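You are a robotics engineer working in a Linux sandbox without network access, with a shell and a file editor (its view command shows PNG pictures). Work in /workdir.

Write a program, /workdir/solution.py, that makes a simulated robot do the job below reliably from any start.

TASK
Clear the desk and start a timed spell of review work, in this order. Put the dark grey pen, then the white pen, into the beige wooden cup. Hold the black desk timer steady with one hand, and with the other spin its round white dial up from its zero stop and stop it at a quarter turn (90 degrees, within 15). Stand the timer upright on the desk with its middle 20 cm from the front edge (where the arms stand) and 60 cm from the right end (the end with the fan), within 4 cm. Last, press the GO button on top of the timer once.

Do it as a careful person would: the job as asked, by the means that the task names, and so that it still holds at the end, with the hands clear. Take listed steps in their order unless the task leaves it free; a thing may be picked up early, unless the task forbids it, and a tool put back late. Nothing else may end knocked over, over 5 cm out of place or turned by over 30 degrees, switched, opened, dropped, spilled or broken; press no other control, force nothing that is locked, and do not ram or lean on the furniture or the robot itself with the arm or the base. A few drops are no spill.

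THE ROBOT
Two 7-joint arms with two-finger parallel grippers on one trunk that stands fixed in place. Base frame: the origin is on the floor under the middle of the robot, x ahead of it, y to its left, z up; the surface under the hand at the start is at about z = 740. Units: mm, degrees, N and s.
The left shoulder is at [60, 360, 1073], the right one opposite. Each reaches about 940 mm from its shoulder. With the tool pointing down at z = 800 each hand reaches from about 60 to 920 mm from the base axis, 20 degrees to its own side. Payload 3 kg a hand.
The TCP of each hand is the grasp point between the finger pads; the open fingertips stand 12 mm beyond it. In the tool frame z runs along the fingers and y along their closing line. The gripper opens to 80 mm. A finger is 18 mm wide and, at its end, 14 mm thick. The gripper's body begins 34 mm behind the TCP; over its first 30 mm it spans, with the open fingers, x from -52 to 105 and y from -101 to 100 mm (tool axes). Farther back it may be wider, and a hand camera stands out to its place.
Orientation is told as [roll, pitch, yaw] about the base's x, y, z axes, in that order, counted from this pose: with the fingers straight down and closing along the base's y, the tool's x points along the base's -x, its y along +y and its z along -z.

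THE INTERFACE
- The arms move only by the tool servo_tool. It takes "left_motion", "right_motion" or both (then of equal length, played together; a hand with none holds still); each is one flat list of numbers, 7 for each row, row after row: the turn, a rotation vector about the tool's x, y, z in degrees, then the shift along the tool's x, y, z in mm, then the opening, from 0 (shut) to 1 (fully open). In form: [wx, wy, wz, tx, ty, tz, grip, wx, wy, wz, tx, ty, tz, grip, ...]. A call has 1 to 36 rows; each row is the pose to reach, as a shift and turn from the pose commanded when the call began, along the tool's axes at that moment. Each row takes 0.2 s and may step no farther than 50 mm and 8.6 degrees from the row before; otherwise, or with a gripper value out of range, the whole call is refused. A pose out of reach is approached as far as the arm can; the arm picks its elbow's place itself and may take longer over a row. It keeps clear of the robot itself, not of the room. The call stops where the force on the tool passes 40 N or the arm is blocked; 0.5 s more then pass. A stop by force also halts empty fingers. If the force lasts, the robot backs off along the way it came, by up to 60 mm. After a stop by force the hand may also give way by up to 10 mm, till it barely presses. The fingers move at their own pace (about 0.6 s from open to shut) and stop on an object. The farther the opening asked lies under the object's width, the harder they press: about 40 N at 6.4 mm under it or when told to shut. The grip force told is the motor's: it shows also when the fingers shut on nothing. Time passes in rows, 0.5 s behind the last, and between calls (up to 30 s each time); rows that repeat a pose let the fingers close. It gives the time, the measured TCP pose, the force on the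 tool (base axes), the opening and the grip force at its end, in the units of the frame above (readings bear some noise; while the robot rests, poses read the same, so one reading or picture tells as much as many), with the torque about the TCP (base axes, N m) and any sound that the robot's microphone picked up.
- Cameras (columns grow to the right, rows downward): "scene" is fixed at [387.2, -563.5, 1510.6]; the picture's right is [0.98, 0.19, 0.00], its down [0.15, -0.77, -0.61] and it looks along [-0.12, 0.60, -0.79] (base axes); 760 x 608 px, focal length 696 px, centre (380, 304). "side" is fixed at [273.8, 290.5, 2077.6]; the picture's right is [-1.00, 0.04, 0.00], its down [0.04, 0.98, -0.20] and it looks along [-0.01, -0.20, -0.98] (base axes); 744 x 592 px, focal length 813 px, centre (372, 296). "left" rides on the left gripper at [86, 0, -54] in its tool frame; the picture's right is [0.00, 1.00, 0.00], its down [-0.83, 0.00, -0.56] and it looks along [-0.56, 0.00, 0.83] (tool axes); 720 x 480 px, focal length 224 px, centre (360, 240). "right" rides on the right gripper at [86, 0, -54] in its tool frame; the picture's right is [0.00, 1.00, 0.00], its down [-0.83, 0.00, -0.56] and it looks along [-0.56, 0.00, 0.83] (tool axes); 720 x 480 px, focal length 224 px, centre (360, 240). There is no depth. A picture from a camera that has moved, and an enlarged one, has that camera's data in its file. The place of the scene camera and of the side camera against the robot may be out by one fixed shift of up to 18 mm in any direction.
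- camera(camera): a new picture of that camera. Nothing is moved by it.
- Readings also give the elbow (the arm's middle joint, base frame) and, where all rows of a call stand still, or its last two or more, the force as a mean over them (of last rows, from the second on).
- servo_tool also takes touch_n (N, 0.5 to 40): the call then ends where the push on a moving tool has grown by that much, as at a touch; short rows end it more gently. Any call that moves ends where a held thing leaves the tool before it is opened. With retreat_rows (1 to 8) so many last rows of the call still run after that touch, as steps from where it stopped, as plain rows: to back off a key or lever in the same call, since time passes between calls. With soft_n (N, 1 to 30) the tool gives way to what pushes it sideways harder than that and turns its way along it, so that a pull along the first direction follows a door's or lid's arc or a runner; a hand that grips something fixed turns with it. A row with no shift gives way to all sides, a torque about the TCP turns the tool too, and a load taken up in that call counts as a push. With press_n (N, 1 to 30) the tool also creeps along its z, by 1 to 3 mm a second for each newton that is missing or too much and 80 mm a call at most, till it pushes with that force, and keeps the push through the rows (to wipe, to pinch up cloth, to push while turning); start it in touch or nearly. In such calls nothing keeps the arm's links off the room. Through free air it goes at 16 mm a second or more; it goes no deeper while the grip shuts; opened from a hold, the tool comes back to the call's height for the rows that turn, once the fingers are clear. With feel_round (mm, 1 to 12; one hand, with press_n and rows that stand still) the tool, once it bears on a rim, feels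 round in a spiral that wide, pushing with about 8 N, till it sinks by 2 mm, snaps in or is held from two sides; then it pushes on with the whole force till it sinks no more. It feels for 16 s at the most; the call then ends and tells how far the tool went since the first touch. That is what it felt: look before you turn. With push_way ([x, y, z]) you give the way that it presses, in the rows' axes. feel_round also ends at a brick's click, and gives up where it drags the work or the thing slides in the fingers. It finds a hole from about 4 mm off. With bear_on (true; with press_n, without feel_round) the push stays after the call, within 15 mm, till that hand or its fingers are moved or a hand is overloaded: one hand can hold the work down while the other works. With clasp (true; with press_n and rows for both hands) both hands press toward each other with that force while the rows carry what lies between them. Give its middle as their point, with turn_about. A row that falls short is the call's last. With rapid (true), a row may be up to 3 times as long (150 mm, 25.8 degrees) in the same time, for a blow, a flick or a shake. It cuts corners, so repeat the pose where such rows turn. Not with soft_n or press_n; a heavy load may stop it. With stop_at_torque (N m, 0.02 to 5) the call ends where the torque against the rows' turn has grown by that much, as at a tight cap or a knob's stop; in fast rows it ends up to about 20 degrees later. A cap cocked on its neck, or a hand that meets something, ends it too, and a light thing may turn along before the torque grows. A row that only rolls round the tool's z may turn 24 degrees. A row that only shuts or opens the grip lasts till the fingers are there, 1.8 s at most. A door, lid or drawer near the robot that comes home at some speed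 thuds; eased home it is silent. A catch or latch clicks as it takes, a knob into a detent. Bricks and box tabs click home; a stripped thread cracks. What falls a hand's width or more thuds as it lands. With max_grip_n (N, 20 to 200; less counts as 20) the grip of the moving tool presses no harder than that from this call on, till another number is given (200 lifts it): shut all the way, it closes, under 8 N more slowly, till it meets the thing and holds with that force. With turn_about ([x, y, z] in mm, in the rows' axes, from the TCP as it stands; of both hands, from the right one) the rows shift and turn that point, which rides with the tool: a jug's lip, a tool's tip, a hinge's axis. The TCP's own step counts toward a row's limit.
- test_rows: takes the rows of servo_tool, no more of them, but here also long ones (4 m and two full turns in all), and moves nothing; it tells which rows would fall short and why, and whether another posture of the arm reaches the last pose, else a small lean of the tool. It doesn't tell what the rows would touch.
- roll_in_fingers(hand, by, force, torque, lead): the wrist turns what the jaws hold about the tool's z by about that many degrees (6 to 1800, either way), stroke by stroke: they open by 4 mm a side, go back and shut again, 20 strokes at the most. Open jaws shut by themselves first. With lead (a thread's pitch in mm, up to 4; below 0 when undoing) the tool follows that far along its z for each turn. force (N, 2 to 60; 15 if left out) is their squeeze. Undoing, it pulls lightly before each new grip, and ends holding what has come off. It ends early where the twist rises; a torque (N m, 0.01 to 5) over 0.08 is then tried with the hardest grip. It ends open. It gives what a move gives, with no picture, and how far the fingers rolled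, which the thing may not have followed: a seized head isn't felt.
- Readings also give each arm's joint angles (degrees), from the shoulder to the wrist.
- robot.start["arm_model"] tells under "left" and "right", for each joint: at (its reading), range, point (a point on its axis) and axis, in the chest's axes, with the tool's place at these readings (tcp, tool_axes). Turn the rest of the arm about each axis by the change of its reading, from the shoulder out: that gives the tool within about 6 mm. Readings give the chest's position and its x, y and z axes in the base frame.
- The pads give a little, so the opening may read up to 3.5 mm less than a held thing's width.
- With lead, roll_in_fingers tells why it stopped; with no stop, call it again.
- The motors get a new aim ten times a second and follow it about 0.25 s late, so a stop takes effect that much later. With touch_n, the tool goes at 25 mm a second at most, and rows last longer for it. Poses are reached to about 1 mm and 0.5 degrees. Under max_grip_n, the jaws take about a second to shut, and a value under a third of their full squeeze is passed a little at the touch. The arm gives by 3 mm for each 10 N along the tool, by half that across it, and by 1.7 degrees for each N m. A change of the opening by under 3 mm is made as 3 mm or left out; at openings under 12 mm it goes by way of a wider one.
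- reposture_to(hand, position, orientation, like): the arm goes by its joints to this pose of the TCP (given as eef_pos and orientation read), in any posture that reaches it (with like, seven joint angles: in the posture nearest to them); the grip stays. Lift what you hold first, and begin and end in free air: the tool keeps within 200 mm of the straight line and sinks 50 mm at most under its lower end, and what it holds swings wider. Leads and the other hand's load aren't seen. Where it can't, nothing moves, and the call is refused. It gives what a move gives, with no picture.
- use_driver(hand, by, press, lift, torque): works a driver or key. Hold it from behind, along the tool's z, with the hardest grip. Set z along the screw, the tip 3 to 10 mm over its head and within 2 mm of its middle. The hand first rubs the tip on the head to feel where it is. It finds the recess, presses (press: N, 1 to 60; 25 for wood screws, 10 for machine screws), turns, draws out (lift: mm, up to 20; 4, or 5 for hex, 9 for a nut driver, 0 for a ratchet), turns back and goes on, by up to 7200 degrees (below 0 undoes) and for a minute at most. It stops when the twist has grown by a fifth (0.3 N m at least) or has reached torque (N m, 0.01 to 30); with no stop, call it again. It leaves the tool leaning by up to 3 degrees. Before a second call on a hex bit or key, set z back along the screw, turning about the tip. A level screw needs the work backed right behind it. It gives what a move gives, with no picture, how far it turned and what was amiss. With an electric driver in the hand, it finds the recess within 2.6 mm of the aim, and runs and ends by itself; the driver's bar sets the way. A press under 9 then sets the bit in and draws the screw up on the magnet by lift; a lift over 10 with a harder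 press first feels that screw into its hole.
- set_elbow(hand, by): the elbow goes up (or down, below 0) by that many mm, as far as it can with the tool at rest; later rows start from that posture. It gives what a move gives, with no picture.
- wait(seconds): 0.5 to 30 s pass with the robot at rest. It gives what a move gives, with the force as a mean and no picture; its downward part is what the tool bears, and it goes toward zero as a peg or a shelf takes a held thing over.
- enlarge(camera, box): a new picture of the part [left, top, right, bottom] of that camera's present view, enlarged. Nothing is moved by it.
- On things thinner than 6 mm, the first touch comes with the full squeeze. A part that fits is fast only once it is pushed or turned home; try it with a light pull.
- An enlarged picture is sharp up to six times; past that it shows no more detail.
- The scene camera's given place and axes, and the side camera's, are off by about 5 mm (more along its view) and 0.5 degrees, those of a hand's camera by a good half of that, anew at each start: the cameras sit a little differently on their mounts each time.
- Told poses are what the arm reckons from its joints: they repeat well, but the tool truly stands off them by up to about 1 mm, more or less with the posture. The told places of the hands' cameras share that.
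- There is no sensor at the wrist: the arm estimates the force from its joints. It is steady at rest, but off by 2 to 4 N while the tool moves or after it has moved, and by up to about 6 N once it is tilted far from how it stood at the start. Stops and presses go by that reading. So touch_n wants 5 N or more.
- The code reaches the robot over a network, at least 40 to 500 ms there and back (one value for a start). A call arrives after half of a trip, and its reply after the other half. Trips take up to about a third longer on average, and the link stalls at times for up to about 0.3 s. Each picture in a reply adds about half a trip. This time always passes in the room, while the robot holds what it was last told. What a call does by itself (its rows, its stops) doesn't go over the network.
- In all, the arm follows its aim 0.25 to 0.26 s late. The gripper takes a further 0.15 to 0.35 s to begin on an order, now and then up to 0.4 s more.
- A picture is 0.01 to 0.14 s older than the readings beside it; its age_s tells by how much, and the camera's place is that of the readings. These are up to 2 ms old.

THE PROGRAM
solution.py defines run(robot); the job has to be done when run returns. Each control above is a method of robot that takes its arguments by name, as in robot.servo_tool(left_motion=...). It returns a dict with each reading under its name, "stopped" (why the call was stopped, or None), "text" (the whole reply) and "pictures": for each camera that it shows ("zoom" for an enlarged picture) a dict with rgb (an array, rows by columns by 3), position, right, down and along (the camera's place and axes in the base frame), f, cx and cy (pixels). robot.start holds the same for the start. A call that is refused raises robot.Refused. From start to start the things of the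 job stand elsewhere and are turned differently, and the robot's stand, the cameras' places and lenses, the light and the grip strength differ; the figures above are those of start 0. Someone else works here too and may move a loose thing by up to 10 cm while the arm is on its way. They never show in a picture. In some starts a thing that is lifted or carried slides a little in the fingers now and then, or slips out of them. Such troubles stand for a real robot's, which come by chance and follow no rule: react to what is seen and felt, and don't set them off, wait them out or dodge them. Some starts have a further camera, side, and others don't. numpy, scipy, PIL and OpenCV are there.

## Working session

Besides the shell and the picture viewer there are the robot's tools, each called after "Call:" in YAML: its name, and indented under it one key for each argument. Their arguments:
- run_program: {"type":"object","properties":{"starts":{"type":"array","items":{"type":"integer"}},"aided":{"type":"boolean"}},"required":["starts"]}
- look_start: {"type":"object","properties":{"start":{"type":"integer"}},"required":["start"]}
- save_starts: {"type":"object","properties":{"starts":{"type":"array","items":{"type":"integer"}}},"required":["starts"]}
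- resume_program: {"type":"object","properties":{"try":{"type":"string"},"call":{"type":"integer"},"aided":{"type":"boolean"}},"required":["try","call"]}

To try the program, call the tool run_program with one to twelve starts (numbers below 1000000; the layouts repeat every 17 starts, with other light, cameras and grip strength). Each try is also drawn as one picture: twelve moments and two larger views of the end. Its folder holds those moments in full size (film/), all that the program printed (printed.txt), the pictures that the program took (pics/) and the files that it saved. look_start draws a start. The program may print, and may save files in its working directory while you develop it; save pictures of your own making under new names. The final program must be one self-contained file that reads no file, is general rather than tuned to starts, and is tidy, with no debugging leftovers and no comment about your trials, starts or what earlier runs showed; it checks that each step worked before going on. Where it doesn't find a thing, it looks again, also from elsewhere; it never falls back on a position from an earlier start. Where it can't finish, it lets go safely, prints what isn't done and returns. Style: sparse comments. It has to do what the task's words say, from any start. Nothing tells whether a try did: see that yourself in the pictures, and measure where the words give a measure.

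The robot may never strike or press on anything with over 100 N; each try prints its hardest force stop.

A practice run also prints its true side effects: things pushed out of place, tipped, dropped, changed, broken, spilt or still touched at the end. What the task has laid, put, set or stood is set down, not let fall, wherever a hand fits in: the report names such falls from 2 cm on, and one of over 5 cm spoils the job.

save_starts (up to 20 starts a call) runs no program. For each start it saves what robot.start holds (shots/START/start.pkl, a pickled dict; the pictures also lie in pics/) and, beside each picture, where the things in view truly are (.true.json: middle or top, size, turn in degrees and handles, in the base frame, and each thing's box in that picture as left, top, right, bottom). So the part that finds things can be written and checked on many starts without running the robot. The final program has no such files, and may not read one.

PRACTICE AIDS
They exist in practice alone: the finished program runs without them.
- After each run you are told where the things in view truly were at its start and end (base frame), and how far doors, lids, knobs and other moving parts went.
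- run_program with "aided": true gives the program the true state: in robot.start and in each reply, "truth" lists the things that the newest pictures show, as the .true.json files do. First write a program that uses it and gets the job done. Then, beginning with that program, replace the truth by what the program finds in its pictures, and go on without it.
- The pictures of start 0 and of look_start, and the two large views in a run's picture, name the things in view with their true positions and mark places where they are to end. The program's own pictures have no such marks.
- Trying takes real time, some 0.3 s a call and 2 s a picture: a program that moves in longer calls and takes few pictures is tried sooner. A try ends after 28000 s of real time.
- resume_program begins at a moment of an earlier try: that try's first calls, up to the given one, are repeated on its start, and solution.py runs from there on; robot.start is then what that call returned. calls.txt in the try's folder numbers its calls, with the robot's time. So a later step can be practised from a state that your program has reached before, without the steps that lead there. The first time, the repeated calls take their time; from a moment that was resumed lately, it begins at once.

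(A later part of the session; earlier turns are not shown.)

```bash
cd /workdir/dev; cat c_vision.py
```

```text
# ---------------------------------------------------------------- sight

class View:
    """A picture from a hand's camera, scaled so that the desk is 1, with NaN where that hand hides the room."""

    def __init__(self, picture, arm):
        self.tool = arm.tool
        self.place = picture['position'] + self.tool[:3, :3] @ arm.camera_error
        self.axes = np.column_stack([picture['right'], picture['down'], picture['along']])
        self.f, self.centre = picture['f'], np.array([picture['cx'], picture['cy']]) - 0.5
        self.rgb = (picture['rgb'] / arm.white).astype(np.float32)
        self.light = self.rgb.mean(2)
        self.tone = np.log(self.light + 0.1)
        self.whole = self.tone.copy()
        self.warmth = (self.rgb[..., 0] - self.rgb[..., 2]) / (self.light + 0.15)
        boxes = hand_boxes(arm.gap)
        for parts in (boxes[[0, 2]], boxes[[1, 3]], [[[-21, 21], [-102, 102], [-60, -34]]]):
            self.hide(apply(self.tool, np.vstack([box_skin(box, 1e3) for box in parts])), 2)

    def project(self, points):
        local = (points - self.place) @ self.axes
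        return self.centre + self.f * local[..., :2] / np.maximum(local[..., 2:], 1)

    def hide(self, points, margin):
        mask = np.zeros(self.light.shape, np.uint8)
        cv2.fillConvexPoly(mask, cv2.convexHull(np.clip(self.project(points), -3e4, 3e4).round().astype(np.int32)), 1)
        mask = cv2.dilate(mask, np.ones((2 * margin + 1,) * 2, np.uint8)) > 0
        self.light[mask] = self.tone[mask] = self.warmth[mask] = np.nan

    def sample(self, channel, points):
        spots = self.project(points).astype(np.float32).reshape(-1, points.shape[-2], 2)
        values = cv2.remap(getattr(self, channel), spots, None, cv2.INTER_LINEAR, borderValue=np.nan)
        return values.reshape(points.shape[:-1])

    def steps(self, channel, outline, poses, width):
        """For each pose of a thing, by how much the picture's inside exceeds its outside along the outline."""
        points, normals = outline
        pixel = (apply(poses[len(poses) // 2], points) - self.place) @ self.axes[:, 2:] / self.f
        width = np.maximum(width, 1.2 * pixel)
        inner, outer = (self.sample(channel, (points + way * width * normals) @ poses[:, :3, :3].transpose(0, 2, 1)
                                    + poses[:, None, :3, 3]) for way in (-1, 1))
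        return inner - outer


def first(items):
    return items[0]


def mean_seen(values, axis=-1, least=1):
    seen = np.isfinite(values)
    return np.where(seen, values, 0).sum(axis) / np.maximum(seen.sum(axis), least)


def polygon_outline(corners, eye, count):
    """Evenly spaced points on an open polygon as seen from the eye, and their normals to its left."""
    arc = np.concatenate([[0], np.cumsum(np.linalg.norm(np.diff(unit(corners - eye), axis=0), axis=1) + 1e-9)])
    marks = np.linspace(0, arc[-1], count + 1)
    points = np.column_stack([np.interp(marks, arc, column) for column in corners.T])
    middles = (points[1:] + points[:-1]) / 2
    return middles, unit(np.cross(np.diff(points, axis=0), middles - eye))


def convex(cloud):
    def outline(eye):
        local = (cloud - eye) @ frame(cloud.mean(0) - eye, [0.3, 0.5, 0.8])
        hull = cv2.convexHull(np.float32(local[:, :2] / np.maximum(local[:, 2:], 1)), returnPoints=False)[:, 0]
        return polygon_outline(cloud[[*hull, hull[0]]], eye, 100)
    return outline


def moves(reach, count):
    """A grid of small motions within these limits: turns about x, y, z, then shifts along them."""
    ticks = [np.linspace(-r, r, count if r else 1) for r in reach]
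    grid = np.stack(np.meshgrid(*ticks, indexing='ij'), -1).reshape(-1, 6)
    poses = np.tile(np.eye(4), (len(grid), 1, 1))
    poses[:, :3, :3], poses[:, :3, 3] = Rot.from_rotvec(grid[:, :3], degrees=True).as_matrix(), grid[:, 3:]
    return poses


def fit(views, channel, outline, worth, T, reach, pivot=np.eye(4), count=7, widest=9, leeway=0):
    """Moves a thing, coarse to fine, till its outline lies on edges; returns the edges' mean worth and the pose."""
    def scores(poses, width):
        steps = np.hstack([view.steps(channel, outline(apply(np.linalg.inv(T), view.place)), poses, width)
                           for view in views])
        return mean_seen(worth(steps), least=0.3 * steps.shape[1])

    reach = np.array(reach, float)
    while True:
        poses = T @ pivot @ moves(reach, count) @ np.linalg.inv(pivot)
        width = 1.6 * reach[3:].max() / (count - 1)
        T = poses[np.argmax(scores(poses, min(width, widest)))]
        if width < 0.25:
            return scores(T[None], leeway)[0], T
        reach *= 2.8 / (count - 1)


PAD = np.array([[8.7, 41, 9.8], [8.7, 50, 9.8], [8.7, 50.2, -5.4], [8.7, 49, -5.4], [-8.7, 49, -5.4], [-8.7, 41, -5.4]])


def camera_error(view):
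    """By how much the camera is off its told place, from where it sees the black pads of the open fingers."""
    def outline(eye):
        sides = polygon_outline(PAD, eye, 50), polygon_outline(PAD[::-1] * [1, -1, 1], eye, 50)
        return np.concatenate(sides, 1)
    T = fit([view], 'whole', outline, lambda step: np.tanh(-step), view.tool, [0, 0, 0, 9, 9, 9], count=11)[1]
    return -difference(view.tool, T)[1]


class Desk:
    def __init__(self, front, end):
        self.front, self.end = front, end
        self.goal = np.array([front + GOAL_FROM_FRONT, end + GOAL_FROM_END, DESK])

    def grid(self, step, height, depth=400):
        xs, ys = self.front + np.arange(step, depth, step), np.arange(self.end + step, 800, step)
        return np.stack(np.broadcast_arrays(xs[:, None], ys, DESK + height), -1)


def find_edge(views, start, out, along):
    """Distance from a place on the desk to the first long straight edge in the direction `out`."""
    distances = np.arange(0, 520, 1.)
    profiles = []
    for slant in np.radians(np.arange(-3, 3.1, 0.5)):
        points = start + distances[:, None, None] * out + along[:, None] * (np.cross(UP, out) + slant * out)
        steps = [ndimage.gaussian_filter1d(view.sample('light', points), 2, axis=0, order=1) for view in views]
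        profiles.append(np.max([np.median(np.nan_to_num(np.abs(step)), 1) for step in steps], 0))
    strength = np.max(profiles, 0)
    rise = np.argmax(strength > 0.012)
    return distances[rise + np.argmax(strength[rise:rise + 10])] if rise else None


def find_desk(views):
    """The x of the desk's front edge and the y of its right end."""
    inside = np.array([560., 0., DESK])
    front = find_edge(views, inside, np.array([-1., 0., 0.]), np.arange(-450, 451, 6.))
    if front is not None:
        end = find_edge(views, inside - [front - 190, 380, 0], np.array([0., -1., 0.]), np.arange(-180, 181, 3.))
        if end is not None:
            return Desk(inside[0] - front, -380 - end)


def peaks(scores, places, count, apart_cells):
    scores = np.nan_to_num(scores, nan=-9)
    tops = np.argwhere(scores == ndimage.maximum_filter(scores, 2 * apart_cells + 1))
    return [places[tuple(top)] for top in sorted(tops, key=lambda top: -scores[tuple(top)])[:count]]


def footprints(views, desk, channel, sign, size):
    """Likely places of a thing that is high in this channel (or low, with sign -1), from its foot to some way up."""
    layers = [np.fmin.reduce([sign * view.sample(channel, desk.grid(5, z)) for view in views]) for z in (8, 22, 36)]
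    blob = np.minimum.reduce(layers)
    blob = np.where(np.isfinite(blob), blob, np.nanmedian(blob))
    return peaks(ndimage.gaussian_filter(blob, size / 20), desk.grid(5, 0), 5, 8)


def rounded_box(box, radius):
    ball = unit(box_skin([[-1, 1]] * 3, 0.6)) * radius
    corners = box_skin(box + [radius, -radius], 1e3)
    return np.vstack([corner + ball[(ball * (corner - box.mean(1)) >= 0).all(1)] for corner in corners])


TIMER_OUTLINE = convex(rounded_box(TIMER_BOX, TIMER_ROUNDING))
CUP_OUTLINE = convex(np.vstack([ring(CUP_RADIUS, z, 48) for z in (1, CUP_HEIGHT - 1)]))
DIAL_FACE = DIAL + np.vstack([ring(r, 0, 12) for r in (15, 20)])[:, [0, 2, 1]]
BUTTON_FACE = BUTTON + ring(1, 0, 16)[:, None] * np.arange(1, 14, 3)[:, None]


def fit_timer(views, T, reach, **options):
    return fit(views, 'light', TIMER_OUTLINE, lambda step: np.tanh(-2 * step), T, reach, **options)


def fit_cup(views, place, reach, **options):
    score, T = fit(views, 'warmth', CUP_OUTLINE, lambda step: np.tanh(5 * step), shift(place),
                   [0, 0, 0, reach, reach, 0], **options)
    return score, T[:3, 3]


def marks_seen(views, T):
    """Above 0 where the timer is seen to bear its dial and its GO ring as this pose has them, below 0 where not."""
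    total = 0
    for view in views:
        eye = apply(np.linalg.inv(T), view.place)
        dial, button = (np.minimum(view.sample('light', apply(T, face)), 0.7) for face in (DIAL_FACE, BUTTON_FACE))
        total += max(0, -unit(eye - DIAL)[1] - 0.2) * mean_seen(dial - 0.4)
        total += max(0, unit(eye - BUTTON)[2] - 0.2) * 6 * mean_seen(np.abs(np.diff(button)).ravel() - 0.03)
    return total


def find_timer(views, desk):
    """How well the timer is seen, and its pose, be it upright, flat or on end."""
    rests = np.eye(4), shift(0, 41.5, 22.5) @ spin('x', 90), shift(41.5, 0, 62.5) @ spin('y', -90)
    starts = list(product(footprints(views, desk, 'light', -1, 60), rests, (0, 60, 120)))
    fits = []
    for reach in (24, 50):
        fits += [fit_timer(views, standing(place, yaw) @ rest, [0, 0, 30, reach, reach, 0], pivot=np.linalg.inv(rest),
                           leeway=5) for place, rest, yaw in starts]
        score, T = max(fits, key=lambda found: found[0] - (apply(found[1], TIMER_BOX.mean(1))[0] < desk.front + 10))
        if score > 0.55:
            break
    ways = [T] if T[2, 2] > 0.9 else [T, T @ shift(0, 0, TIMER_SIZE[2]) @ spin('y', 180)]
    return score, max((way @ spin('z', turn) for way in ways for turn in (0, 180)), key=lambda T: marks_seen(views, T))


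def find_cup(views, desk):
    return max((fit_cup(views, place, 20, leeway=5) for place in footprints(views, desk, 'warmth', 1, 60)), key=first)


def find_clutter(views, desk):
    """Points of the dark or coloured things that stand on the desk, and of a fence before its crowded back."""
    for view in views:
        view.foreign = cv2.dilate(np.float32((view.light < 0.5) | (np.abs(view.warmth) > 0.3)), np.ones((3, 3)))
    points, solid = [], True
    for height in range(14, 130, 14):
        grid = desk.grid(12, height, WORK_DEPTH)
        solid &= np.all([view.sample('foreign', grid) > 0.5 for view in views], 0)
        points.append(grid[solid])
    fence = [desk.grid(45, 20 + rise, WORK_DEPTH + 1 + min(rise, 90))[-1] for rise in range(0, 240, 45)]
    return np.vstack(points + fence)


def pen_outline(pen, count=60):
    """The pen's frame: origin in its middle, x toward the clicker. Points on the two sides come in mirrored order."""
    profile = np.array([[0, .06, 0], [11, .56, 0], [25.5, 1, 0], [pen.length - 9.5, 1, .3], [pen.length - 7.5, .6, .6],
                        [pen.length - 1.2, .6, .2], [pen.length, 0, .4]])
    places, (radii, bulges) = profile[:, 0] - pen.length / 2, profile[:, 1:].T * pen.width / 2

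    def outline(eye):
        axis = np.outer(places + bulges * np.abs(places - eye[0]) / np.hypot(*eye[1:]), [1, 0, 0])
        side = np.outer(radii, unit(np.cross([1, 0, 0], eye)))
        return np.concatenate([polygon_outline(edge, eye, count) for edge in (axis - side, (axis + side)[::-1])], 1)
    return outline


def fit_lying_pen(view, pen, T, reach, turns=(0, 180)):
    def worth(step):
        worths = np.tanh((-2 if pen.dark else 7) * step)
        cone = np.r_[:5, -5:0]
        worths[:, cone] = np.abs(worths[:, cone])
        return worths
    fits = []
    for turn in turns:
        start = standing(T[:3, 3], bearing(T[:3, 0]) + turn, pen.width / 2)
        # The second, narrower search tells the pen from its shadow.
        for part, widest in ((1, 2), (0.65, 1)):
            fits.append(fit([view], 'tone', pen_outline(pen), worth, start, np.multiply(reach, part), count=15,
                            widest=widest))
            start = fits[-1][1]
    score, T = max(fits, key=first)
    if pen.dark:
        barrel = view.sample('light', apply(T, box_skin([[-40, 40], [-2, 2], [0, 0]], 2)))
        score += 0.6 - np.percentile([1, *barrel[np.isfinite(barrel)]], 80)
    return score, T


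def fit_held_pen(view, pen, grip, lifted):
    """Tool pose in the frame of a gripped pen. Once lifted, it turns about the pads more readily than it slides."""
    slope = np.abs(ndimage.gaussian_filter(np.log(view.rgb + 0.1), (1, 0.7, 0), order=(0, 1, 0))).max(2)
    view.crest = slope / (ndimage.maximum_filter1d(slope, 7) + 0.01)
    pen = pen._replace(length=pen.length + BLUR)

    def agreement(poses, near, low=-np.inf, high=np.inf):
        scores = []
        for girth in (0.88, 0.94, 1, 1.06):
            points = pen_outline(pen._replace(width=pen.width * girth), 140)(apply(np.linalg.inv(near), view.place))[0]
            points = points[(points[:, 0] > low) & (points[:, 0] < high)]
            crests = view.sample('crest', points @ poses[:, :3, :3].transpose(0, 2, 1) + poses[:, None, :3, 3])
            scores.append(mean_seen(crests * crests[:, ::-1], least=len(points)))
        return np.max(scores, 0)

    if lifted:
        slides, turns = [a.ravel() for a in np.meshgrid(np.arange(-24, 25, 2), np.arange(-50, 51))]
        costs = np.select([slides != 0, turns != 0], [0.11, 0.05]) + 0.002 * np.abs(slides) + 0.001 * np.abs(turns)
    else:
        slides = np.arange(-20, 20.1, 0.5)
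        turns, costs = 0 * slides, 0.004 * np.abs(slides)
    pads = apply(grip, [0, 0, 4]) * [1, 0, 0]
    options = np.array([shift(pads) @ spin('y', turn) @ shift([slide, 0, 0] - pads)
                        for slide, turn in zip(slides, turns)])
    best = T = view.tool @ np.linalg.inv(grip)
    for reach in (1, 0.3):
        poses = best @ moves([0, 0, 3.5 * reach, 0, 4.5 * reach, 0], 31)
        aligned = poses[agreement(poses, best).argmax()]
        T = aligned @ np.linalg.inv(best) @ T
        parts = {}, {'high': 24 - pen.length / 2}, {'low': pen.length / 2 - 13}
        scores = np.mean([agreement(T @ options, aligned, **part) for part in parts], 0)
        k = np.argmax(scores - costs)
        best = T @ options[k]
    return scores[k], np.linalg.inv(best) @ view.tool


def streaks(views, desk):
    """Poses of the pen-sized streaks that stand out most from a smooth desk."""
    step = 2.5
    grid = desk.grid(step, 5)
    cells = np.stack(np.mgrid[-42:43, -42:43], -1) * step
    yaws = np.arange(0, 180, 6)
    scores = np.zeros((len(yaws), *grid.shape[:2]), np.float32)
    for view in views:
        light = view.sample('light', grid)
        light[:3] = light[:, :3] = np.nan
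        slopes = np.nan_to_num([ndimage.gaussian_filter(light, 1, order, truncate=2) for order in ((1, 0), (0, 1))])
        for score, along in zip(scores, heading(yaws)[:, :2]):
            across = np.float32([-along[1], along[0]])
            lengthwise, sideways = np.abs(cells @ along), np.abs(cells @ across)
            distance = np.hypot(np.maximum(lengthwise - 60, 0), sideways)
            thread, band, around = (kernel / kernel.sum() for kernel in (
                np.maximum(0, step - sideways) * (lengthwise < 52), (sideways < 9) & (lengthwise < 4),
                (distance > 20) & (distance < 42)))
            inside = cv2.filter2D(np.abs(cv2.filter2D(np.tensordot(across, slopes, 1), -1, thread)), -1, band)
            np.maximum(score, inside / (cv2.filter2D(np.hypot(*slopes), -1, around) + 0.006), out=score)
    found = np.dstack([grid[..., :2], yaws[scores.argmax(0)]])
    return [standing(best, best[2]) for best in peaks(scores.max(0), found, 6, 10)]


def fit_held_timer(view, grip):
    """Tool pose in the frame of the held timer, which can slide and turn between the pads but not tilt against them."""
    T = view.tool @ np.linalg.inv(grip)
    pads = shift(grip[:3, 3])
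    found = [fit_timer([view], T, reach, pivot=pads, count=count)
             for reach, count in (([0, 6, 0, 6, 3, 6], 7), ([0, 24, 0, 30, 0, 30], 13))]
    score, T = fit_timer([view], max(found, key=first)[1], [1.5, 3, 1.5, 3, 3, 3], pivot=pads, count=4)
    seen = np.linalg.inv(T) @ view.tool
    turn = Rot.from_matrix(seen[:3, :3] @ grip[:3, :3].T).as_rotvec(degrees=True)[1]
    return score, shift(seen[:3, 3] * [1, 0, 1]) @ spin('y', turn) @ pose(turn=grip[:3, :3])


def fit_dial(views, T, reach):
    """How well the dial's disc is seen, and the timer's pose that suits it."""
    disc = convex(np.vstack([DIAL + ring(DIAL_RADIUS, y, 48)[:, [0, 2, 1]] for y in (0, 4)]))
    return fit(views, 'light', disc, lambda step: np.tanh(3 * step), T, [0, 0, 0, *reach], count=9)


def dial_angle(views, T):
    """Where the dial's orange mark stands, in degrees clockwise from the top; None if it is not seen."""
    angles = np.arange(-30, 330, 0.5)
    spokes = DIAL + heading(angles)[:, None, [1, 2, 0]] * np.linspace(14.5, 20.5, 7)[:, None]
    orange = np.max([mean_seen(view.sample('warmth', apply(fit_dial([view], T, [4, 0, 4])[1], spokes)))
                     for view in views], 0)
    orange = ndimage.gaussian_filter1d(orange - np.median(orange), 4, mode='wrap')
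    return angles[np.argmax(orange)] if orange.max() > 0.1 else None


def fit_pen_in_cup(view, pen, cup):
    """How much of this pen is seen in the cup from above, and its ends from the middle of the cup's foot."""
    floor = np.vstack([np.zeros(3), ring(8, 0, 6), ring(15, 0, 12), ring(22, 0, 18)]) + CUP_FLOOR * UP
    mouth = np.vstack([ring(8, 0, 12), ring(15, 0, 24), ring(22, 0, 72)]) + CUP_HEIGHT * UP
    feet = np.repeat(floor, len(mouth), 0)
    axes = unit(np.tile(mouth, (len(floor), 1)) - feet)
    points = cup + feet[:, None] + axes[:, None] * np.linspace(45, pen.length - 12, 24)[:, None]
    across = np.cross(axes[:, None], unit(points - view.place))
    extent = np.linalg.norm(across, axis=2)

    def likeness(by):
        beside = points + by * pen.width * across / extent[..., None]
        light, warmth = view.sample('light', beside), view.sample('warmth', beside)
        return np.clip((0.35 - warmth) / 0.2, 0, 1) * np.clip((0.7 - light if pen.dark else light - 0.4) / 0.15, 0, 1)

    inside = np.minimum(likeness(-0.25), likeness(0.25))
    evidence = inside * (1.2 - np.minimum(likeness(-0.8), likeness(0.8))) - 0.4 * (1 - inside)
    scores = np.nan_to_num(evidence * extent).mean(1)
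    k = np.argmax(scores)
    return scores[k], feet[k] + np.outer([0, pen.length], axes[k])
```

```bash
cd /workdir/runs/041_start303; ls pics | grep png | tr '\n' ' '; cat /workdir/dev/z_log.py; cat /workdir/dev/rv.sh; cat /workdir/dev/vt.py | head -60
```

```text
000_left.png 000_right.png 000_scene.png 000_side.png 003_left.png 004_right.png 005_zoom.png 007_zoom.png 008_zoom.png 012_left.png 014_left.png 020_left.png 022_left.png 026_left.png 029_left.png 031_left.png 034_left.png 043_zoom.png 047_left.png 048_right.png 049_zoom.png 053_left.png 056_left.png 065_left.png 066_right.png 067_zoom.png 068_zoom.png 072_right.png 075_right.png 080_right.png 082_right.png 085_right.png 087_right.png 093_left.png 094_right.png 095_right.png 101_right.png 104_right.png 110_left.png 111_right.png 112_right.png 117_right.png 120_right.png 126_left.png 127_right.png 128_right.png 135_right.png 147_left.png 148_right.png 149_zoom.png 152_right.png 155_right.png 159_right.png 161_right.png 165_right.png 167_right.png 173_left.png 174_right.png 175_right.png 180_right.png 182_right.png 188_left.png 189_right.png 190_right.png 194_right.png 197_right.png 207_left.png 208_right.png 209_zoom.png 211_zoom.png 212_zoom.png 213_zoom.png 214_zoom.png 215_zoom.png 218_zoom.png 223_zoom.png 231_left.png 232_right.png 233_zoom.png 234_zoom.png 235_zoom.png 236_zoom.png 237_zoom.png 238_zoom.png 242_zoom.png 246_zoom.png 255_left.png 256_right.png 257_zoom.png 258_zoom.png 259_zoom.png 260_zoom.png 261_zoom.png 262_zoom.png 265_zoom.png 270_zoom.png 274_left.png 275_right.png 279_left.png 281_left.png 283_left.png 285_left.png 287_left.png 289_left.png 291_left.png 294_left.png 299_left.png 300_right.png 303_left.png 305_left.png 307_left.png 309_left.png 312_left.png 314_left.png 316_zoom.png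 318_zoom.png 325_left.png 328_zoom.png 330_zoom.png 334_left.png 336_left.png 341_left.png 342_right.png 346_right.png 347_zoom.png 349_right.png 351_right.png 356_left.png 357_right.png import pickle, time
np.set_printoptions(precision=1, suppress=True, linewidth=200)
KNOWN = {}; COUNT = [0]; JOB = []
LOG = open('log.txt', 'w')
def log(*a): print(JOB[0].readings['clock'] if JOB else '', *a, file=LOG, flush=True)
def true_timer():
    t = KNOWN['desk timer']; c = np.array(t['centre'])
    z = -unit(KNOWN['timer start button']['axis']); y = unit(KNOWN['timer dial']['axis'])
    return pose(c - z * 41.7, frame(z, np.cross(y, z)))
def truth(f):
    try: return f()
    except KeyError: return ''
def terr(T): return truth(lambda: np.concatenate(difference(true_timer(), T)))
def perr(pen, T): return truth(lambda: np.r_[(T[:3, 3] - KNOWN['pen%d' % pen.length]['centre']) @ T[:3, :3], (bearing(T[:3, 0]) - KNOWN['pen%d' % pen.length]['yaw'] + 90) % 180 - 90])
def cerr(c): return truth(lambda: (c - KNOWN['wooden pen cup']['centre'])[:2])
class Spy:
    def __init__(self, robot): self.r = robot; self.start = robot.start; self.Refused = robot.Refused
    def __getattr__(self, name):
        def call(**k):
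            o = getattr(self.r, name)(**k)
            if name in ('camera', 'enlarge'):
                for t in o.get('truth', []): KNOWN[t['name'] + (str(int(t['size'][0])) if t['name'] == 'pen' else '')] = t
                import sys
                fr = sys._getframe(2)
                while fr.f_code.co_name.startswith('<'): fr = fr.f_back
                arm = [a for a in JOB[0].arms if a.side == k['camera']][0]
                d = dict(o['pictures'][arm.side if name == 'camera' else 'zoom'])
                d.update(truth=dict(KNOWN), tool=arm.tool, gap=arm.gap, side=arm.side, joints=[a.joints for a in JOB[0].arms], tools=[a.tool for a in JOB[0].arms], clutter=JOB[0].clutter, load=None if arm.load is None else (str(arm.load[0]), arm.load[1]), timer=JOB[0].timer, cup=JOB[0].cup, white=arm.white, error=arm.camera_error)
                COUNT[0] += 1; pickle.dump(d, open('q%03d_%s.pkl' % (COUNT[0], fr.f_code.co_name), 'wb'))
            elif o.get('stopped') and ('touch_n' not in k or 'changed by as' not in o['stopped']):
                log('STOP', name, o['stopped'][:70], k.get('touch_n'), [np.array(o[a + '_eef_pos']) for a in ('left', 'right') if a + '_motion' in k])
            if o.get('heard'): log('HEARD', o['heard'], k.get('touch_n'))
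            return o
        return call
def watch(name, show):
    f = globals()[name]
    def g(*a, **k):
        r = f(*a, **k); s = show(r, *a, **k)
        if s is not None: log('q%d' % COUNT[0], name, *s)
        return r
    globals()[name] = g
import sys
def caller(): return sys._getframe(3).f_code.co_name
watch('camera_error', lambda r, *a: [r])
watch('find_desk', lambda r, *a: [r and (r.front, r.end)])
watch('find_timer', lambda r, *a: ['%.2f' % r[0], r[1][:3, 3], round(bearing(r[1][:3, 0])), 'up %.1f' % r[1][2, 2], terr(r[1])])
watch('find_cup', lambda r, *a: ['%.2f' % r[0], r[1][:2], cerr(r[1])])
watch('find_clutter', lambda r, *a: [len(r)])
watch('fit_lying_pen', lambda r, v, pen, *a: [pen.length, '%.2f' % r[0], r[1][:2, 3], round(bearing(r[1][:3, 0])), perr(pen, r[1]) if r[0] > 0.25 else ''])
watch('fit_held_pen', lambda r, v, pen, was, lifted: ['%.2f' % r[0], held_ends(pen, r[1])[0] - held_ends(pen, was)[0], truth(lambda: np.linalg.inv(r[1])[:3, 3] - apply(np.linalg.inv(v.tool), KNOWN['pen%d' % pen.length]['centre']))])
watch('fit_cup', lambda r, v, was, reach, **k: None if reach > 15 else ['%.2f' % r[0], (r[1] - was)[:2], cerr(r[1])])
watch('fit_timer', lambda r, v, was, reach, **k: None if reach != [0, 0, 9, 15, 15, 0] else ['%.2f' % r[0], np.array(apart(r[1], was)), terr(r[1])])
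watch('fit_held_timer', lambda r, v, was: ['%.2f' % r[0], np.array(apart(r[1], was)), terr(v.tool @ np.linalg.inv(r[1]))])
watch('fit_dial', lambda r, v, was, reach: ['%.2f' % r[0], difference(was, r[1])[1], terr(r[1])])
watch('dial_angle', lambda r, *a: [r, truth(lambda: KNOWN['timer dial']['now'])])
watch('fit_pen_in_cup', lambda r, v, pen, cup: ['%.2f' % r[0], r[1].round().tolist()])
def trace(name):
    f = getattr(Job, name)
    def g(job, *a, **k):
        log('>', name, *[x.side if isinstance(x, Arm) else x.name if isinstance(x, Pen) else x[1:] if isinstance(x, tuple) else '' for x in a])
        try: return f(job, *a, **k)
        except (Failed, job.robot.Refused) as e:
            if not hasattr(e, 'told'): e.told = log('TROUBLE', name, e, [x.tool[:3, 3] for x in job.arms], [x.gap for x in job.arms], [x.joints.round() for x in job.arms])
            raise
    setattr(Job, name, g)
for n in ('put_in_cup', 'take_pen', 'insert_pen', 'lay_pen_down', 'free_pen', 'look_into_cup', 'tend_timer', 'take_timer', 'carry', 'turn_dial', 'set_down_timer', 'look_at_dial', 'press_go', 'let_go', 'reposture', 'move_timer_from'): trace(n)
_init = Job.__init__
def init(job, robot): _init(job, Spy(robot)); JOB.append(job)
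Job.__init__ = init

_follow = Arm.follow
def follow(arm, path, **k):
    r = _follow(arm, path, **k)
    fr = sys._getframe(1)
    if fr.f_code.co_name == 'go': fr = fr.f_back
    if r: log('SHORT', fr.f_code.co_name, arm.side, r[:48], 'touch', k.get('touch_n'), 'mm', k.get('mm'), 'left %.1f' % apart(arm.tool, path[-1])[0], np.array(arm.readings[arm.side + '_force']), arm.joints.round())
    other = JOB[0].other(arm)
    gap = nearest(JOB[0].body(arm), JOB[0].body(other))
    if gap < 60 and fr.f_code.co_name not in ('turn_dial',): log('NEAR', fr.f_code.co_name, round(gap))
    if arm.elbow(arm.joints)[2] < 1150: log('ELBOW', fr.f_code.co_name, arm.side, arm.elbow(arm.joints).round(), arm.joints.round())
    return r
Arm.follow = follow
#!/bin/sh
cd /workdir/dev; cat a_head.py b_arm.py c_vision.py d_job.py vt.py $1 > /tmp/rv_$$.py; shift; OMP_NUM_THREADS=1 OPENBLAS_NUM_THREADS=1 python3 /tmp/rv_$$.py "$@" 2>&1 | sed 's/array//g; s/np.float64//g; s/np.float32//g'
# offline harness
import pickle, glob, sys, time, types, os
np.set_printoptions(precision=1, suppress=True, linewidth=170)
sys.path.insert(0, '/workdir'); from mont import mont
def load(p): return pickle.load(open(p, 'rb'))
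RUNS = sorted(r for r in glob.glob('/workdir/runs/*') if glob.glob(r + '/p*_survey.pkl'))
def files(run, name): return sorted(glob.glob(f'{run}/p*_{name}.pkl'))
CAL = {}
def fake(d, run=None):
    white, err = CAL.get((run, d['side']), (np.median(d['rgb'][130:250, 250:470].reshape(-1, 3), axis=0), np.zeros(3)))
    return View(d, types.SimpleNamespace(tool=d['tool'], gap=d['gap'], white=white, camera_error=err))
def calibrate(run):
    for f in files(run, 'survey')[:2]:
        d = load(f); CAL.pop((run, d['side']), None)
        CAL[run, d['side']] = np.median(d['rgb'][130:250, 250:470].reshape(-1, 3), axis=0), camera_error(fake(d))
def true_timer(K):
    t = K['desk timer']; c = np.array(t['centre'])
    z = -unit(K['timer start button']['axis']); y = unit(K['timer dial']['axis'])
    return pose(c - z * 41.7, frame(z, np.cross(y, z)))
def draw(view, im, outline, T, col=(255, 0, 0), k=1, o=(0, 0)):
    p, n = outline(apply(np.linalg.inv(T), view.place))
    for u in (view.project(apply(T, p)) + 0.5 - o) * k:
        if abs(u).max() < 5000: cv2.circle(im, (int(u[0]), int(u[1])), 1, col, -1)
def true_pen(K,pen):
    t=K['pen%d'%pen.length]; return np.array(t['centre']),heading(t['yaw']),t['foot_top_z'][1]<755
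def pen_err(c,a,tc,ta): return np.array([(c-tc)@ta,(c-tc)@np.cross(UP,ta),(bearing(a)-bearing(ta)+90)%180-90])
def Q(run, n): 
    d = load(glob.glob(f'/workdir/runs/{run}/q{n:03d}_*.pkl')[0]); return d, qview(d)
def qview(d):
    return View(d, types.SimpleNamespace(tool=d['tool'], gap=d['gap'], white=d['white'] if d['white'] is not None else np.median(d['rgb'][130:250, 250:470], axis=(0, 1)), camera_error=d['error']))
import json
from PIL import Image
def rawpic(run, name):
    f = glob.glob(f'/workdir/runs/{run}/pics/{name}*.png')[0]; j = json.load(open(f[:-3] + 'json')); j['rgb'] = np.array(Image.open(f).convert('RGB')); return j
class Raw:
    def __init__(self, run, start):
        self.run = run; st = load(f'/workdir/shots/{start}/start.pkl'); self.mount = {}; self.cal = {}
        for side in ('left', 'right'):
            arm = Arm(types.SimpleNamespace(start=st), side, st); p = st['pictures'][side]
            self.mount[side] = np.linalg.inv(pose(p['position'], np.column_stack([p['right'], p['down'], p['along']]))) @ arm.tool
            p = rawpic(run, '00[1-9]_' + side); white = np.median(p['rgb'][130:250, 250:470], axis=(0, 1))
            self.cal[side] = white, np.zeros(3); self.cal[side] = white, camera_error(self.view(p, side, 80))
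    def view(self, p, side, gap):
        if isinstance(p, str): p = rawpic(self.run, p)
        p = {k: np.array(v) if isinstance(v, list) else v for k, v in p.items()}
        tool = pose(p['position'], np.column_stack([p['right'], p['down'], p['along']])) @ self.mount[side]
        return View(p, types.SimpleNamespace(tool=tool, gap=gap, white=self.cal[side][0], camera_error=self.cal[side][1]))
```

```bash
cd /workdir; cat mont.py; python3 - <<'E'
from PIL import Image, ImageDraw
import glob
R='runs/041_start303/pics/'
names=['065_left','066_right','085_right','087_right','093_left','094_right','095_right','101_right','104_right','112_right','117_right','120_right','128_right','135_right','147_left','148_right','165_right','167_right','175_right','180_right','182_right','190_right','194_right','197_right']
W,H=400,267
im=Image.new('RGB',(W*4,H*6))
for k,n in enumerate(names):
    p=Image.open(R+n+'.png').convert('RGB').resize((W,H)); ImageDraw.Draw(p).text((4,4),n,fill=(255,0,0)); im.paste(p,(W*(k%4),H*(k//4)))
im.save('v/m303a.png')
names=['197_right','207_left','208_right','218_zoom','223_zoom','242_zoom','246_zoom','265_zoom','270_zoom']
W,H=540,360
im=Image.new('RGB',(W*3,H*3))
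for k,n in enumerate(names):
    p=Image.open(R+n+'.png').convert('RGB').resize((W,H)); ImageDraw.Draw(p).text((4,4),n,fill=(255,0,0)); im.paste(p,(W*(k%3),H*(k//3)))
im.save('v/m303b.png')
E
```

```text
import sys,pickle,numpy as np,cv2
def mont(ims,cols,path,scale=1.0):
    ims=[cv2.resize(i,None,fx=scale,fy=scale,interpolation=cv2.INTER_AREA) if scale!=1 else i for i in ims]
    h=max(i.shape[0] for i in ims);w=max(i.shape[1] for i in ims)
    rows=(len(ims)+cols-1)//cols
    o=np.zeros((rows*h,cols*w,3),np.uint8)
    for k,i in enumerate(ims):
        o[k//cols*h:k//cols*h+i.shape[0],k%cols*w:k%cols*w+i.shape[1]]=i
    cv2.imwrite(path,o[...,::-1])
if __name__=='__main__':
    cam=sys.argv[1]
    ims=[]
    for s in sys.argv[3:]:
        d=pickle.load(open(f'shots/{s}/start.pkl','rb'))
        im=d['pictures'][cam]['rgb'].copy()
        cv2.putText(im,s,(10,40),0,1.3,(255,0,0),3)
        ims.append(im)
    mont(ims,3,sys.argv[2],0.7)
```

View /workdir/v/m303a.png

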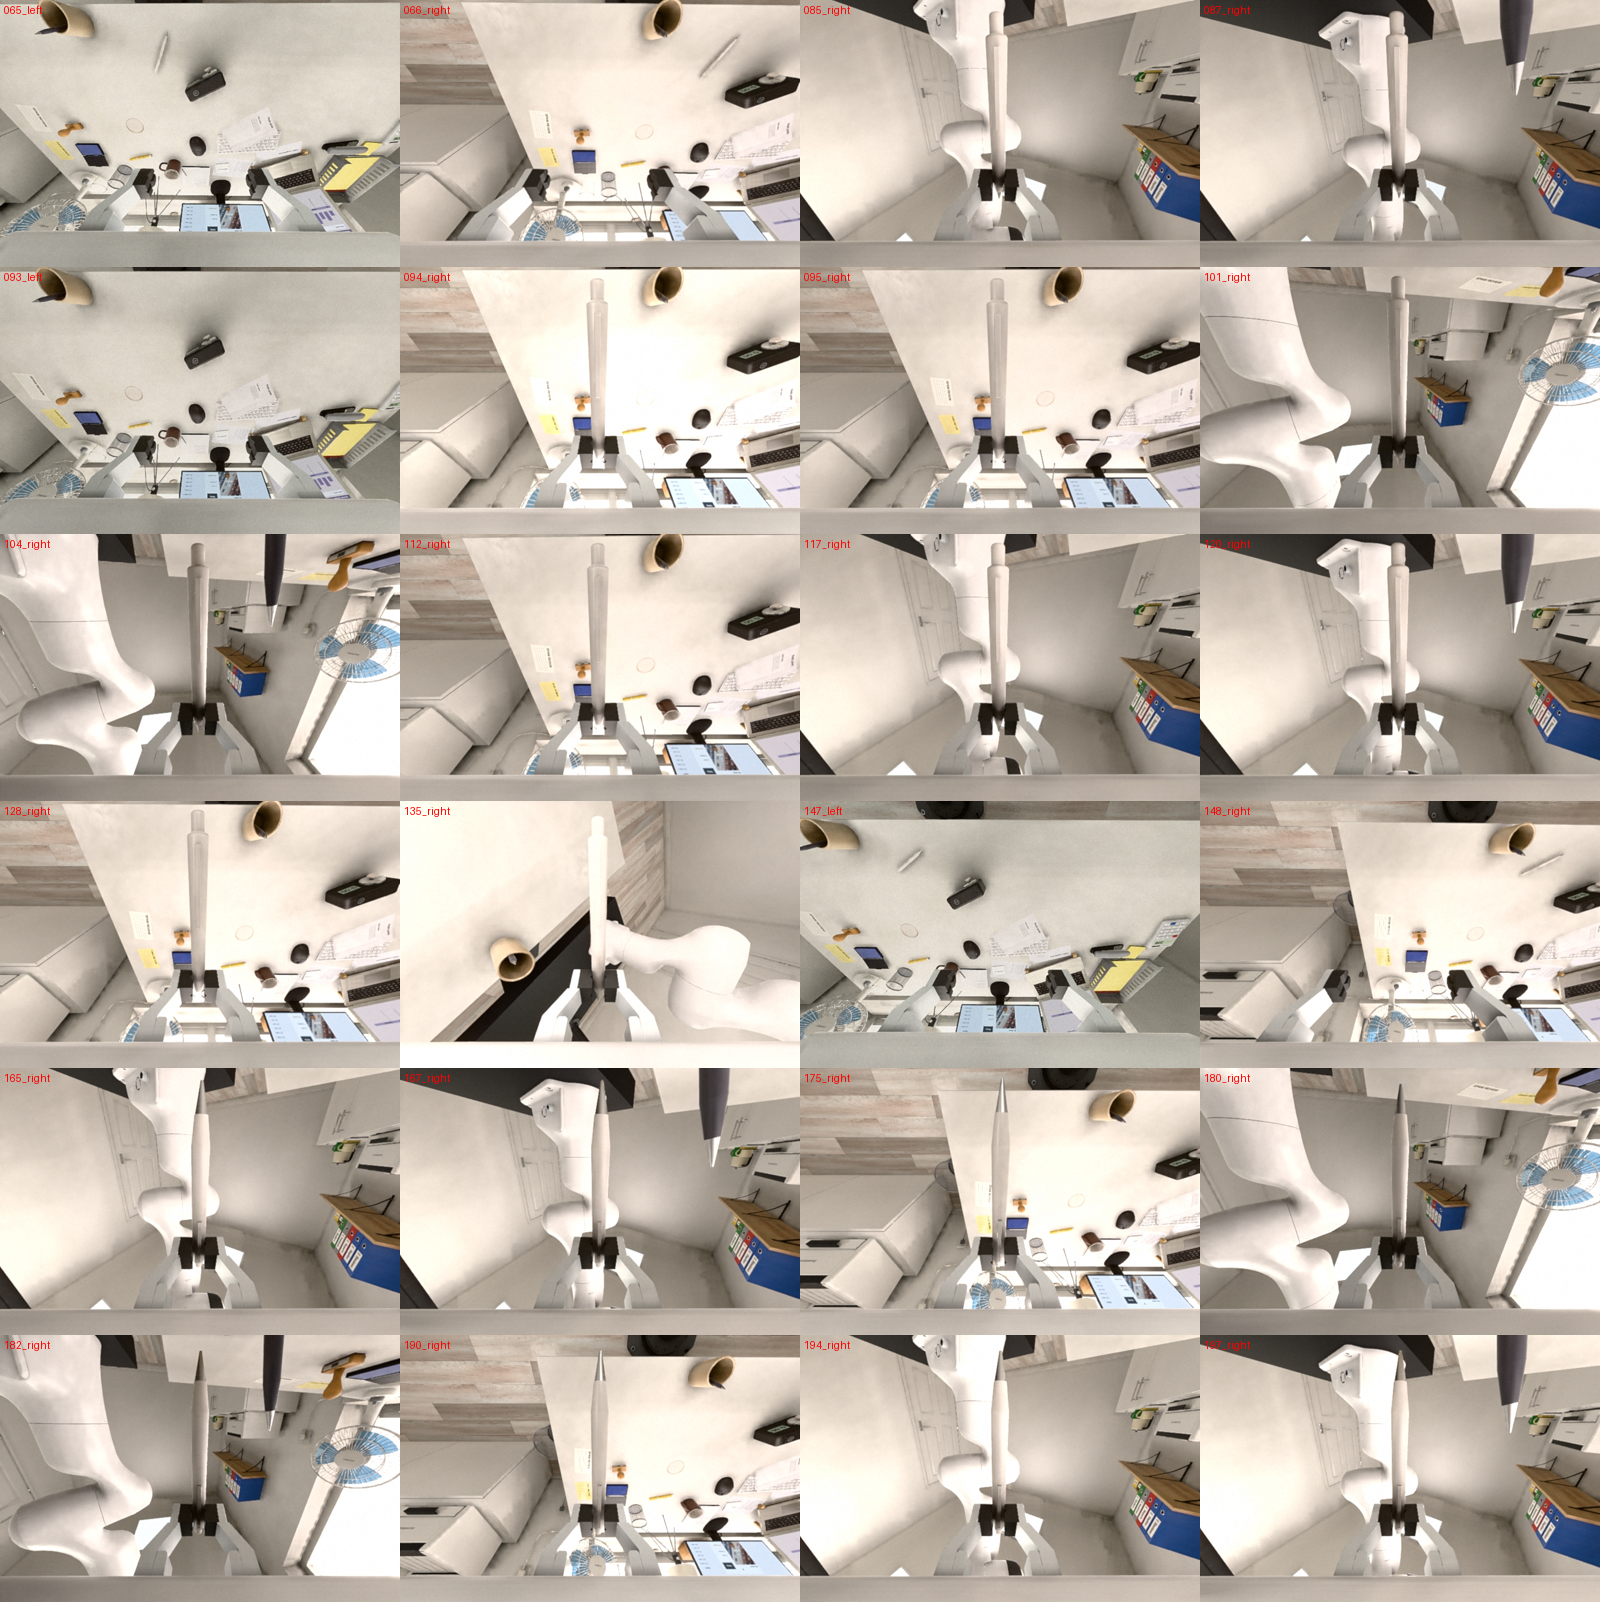

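View /workdir/v/m303b.png

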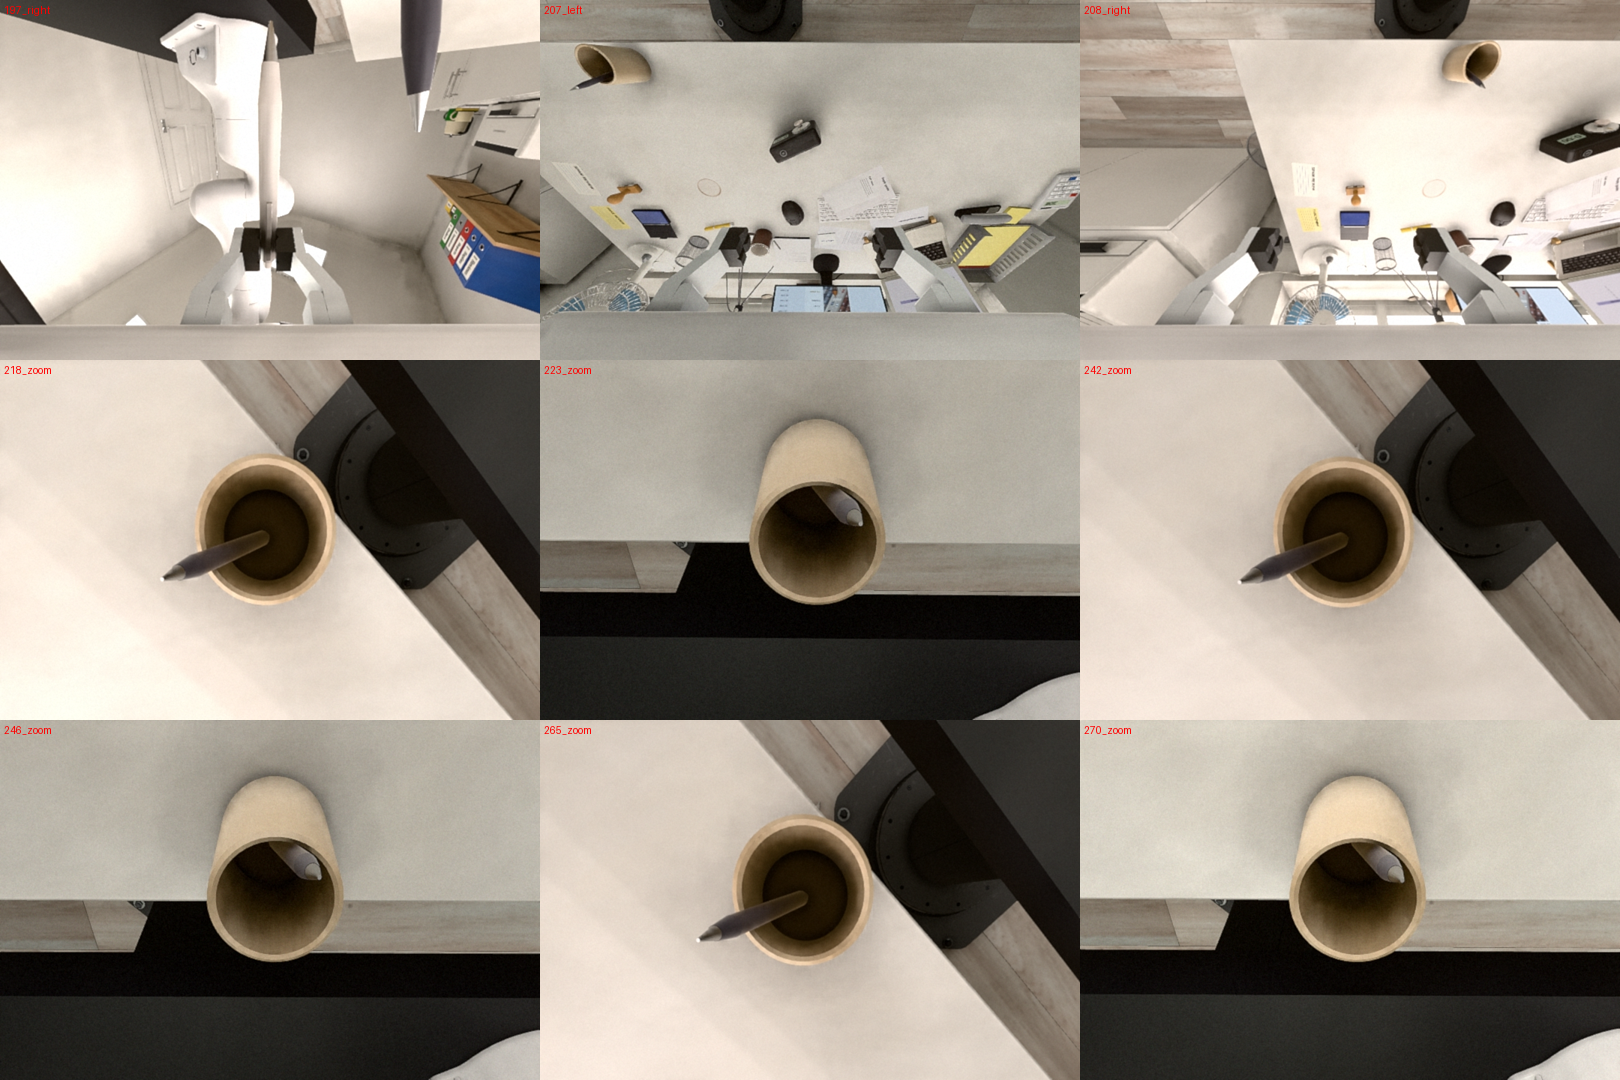

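```bash
cd /workdir/runs; for d in 0{2,3,4}?_start*; do n=$(grep -c "slipped" $d/printed.txt 2>/dev/null); echo -n "${d/_start/:}=$n "; done; echo
```

```text
020:4=0 021:100=0 021:101=2 021:102=1 021:103=1 021:104=0 021:105=1 021:106=2 021:13=1 022:106=0 023:106=0 024:107=0 024:108=0 024:109=0 024:110=0 024:111=0 024:112=0 024:113=0 024:114=1 024:115=0 024:116=0 025:116=0 026:0=0 027:0=0 027:5=0 028:5=0 029:12=1 029:14=0 029:3=0 029:8=0 030:12=0 030:9=0 031:200=1 031:201=0 031:202=2 031:203=0 031:204=3 031:205=0 031:206=0 031:207=0 031:208=0 031:209=0 031:210=0 031:211=0 032:200=1 032:204=2 032:207=0 034:200=0 035:200=0 036:200=0 037:204=1 038:116=0 038:120=0 038:121=0 038:122=0 038:123=0 038:200=0 038:207=0 038:25=0 039:11=0 039:5=0 040:121=0 040:124=0 040:125=0 040:126=1 040:127=0 040:128=0 040:207=0 040:25=0 041:300=0 041:301=0 041:302=1 041:303=1 041:304=0 041:305=1 041:306=0 041:307=0 041:308=2 041:309=2 041:310=1 041:311=3 
```

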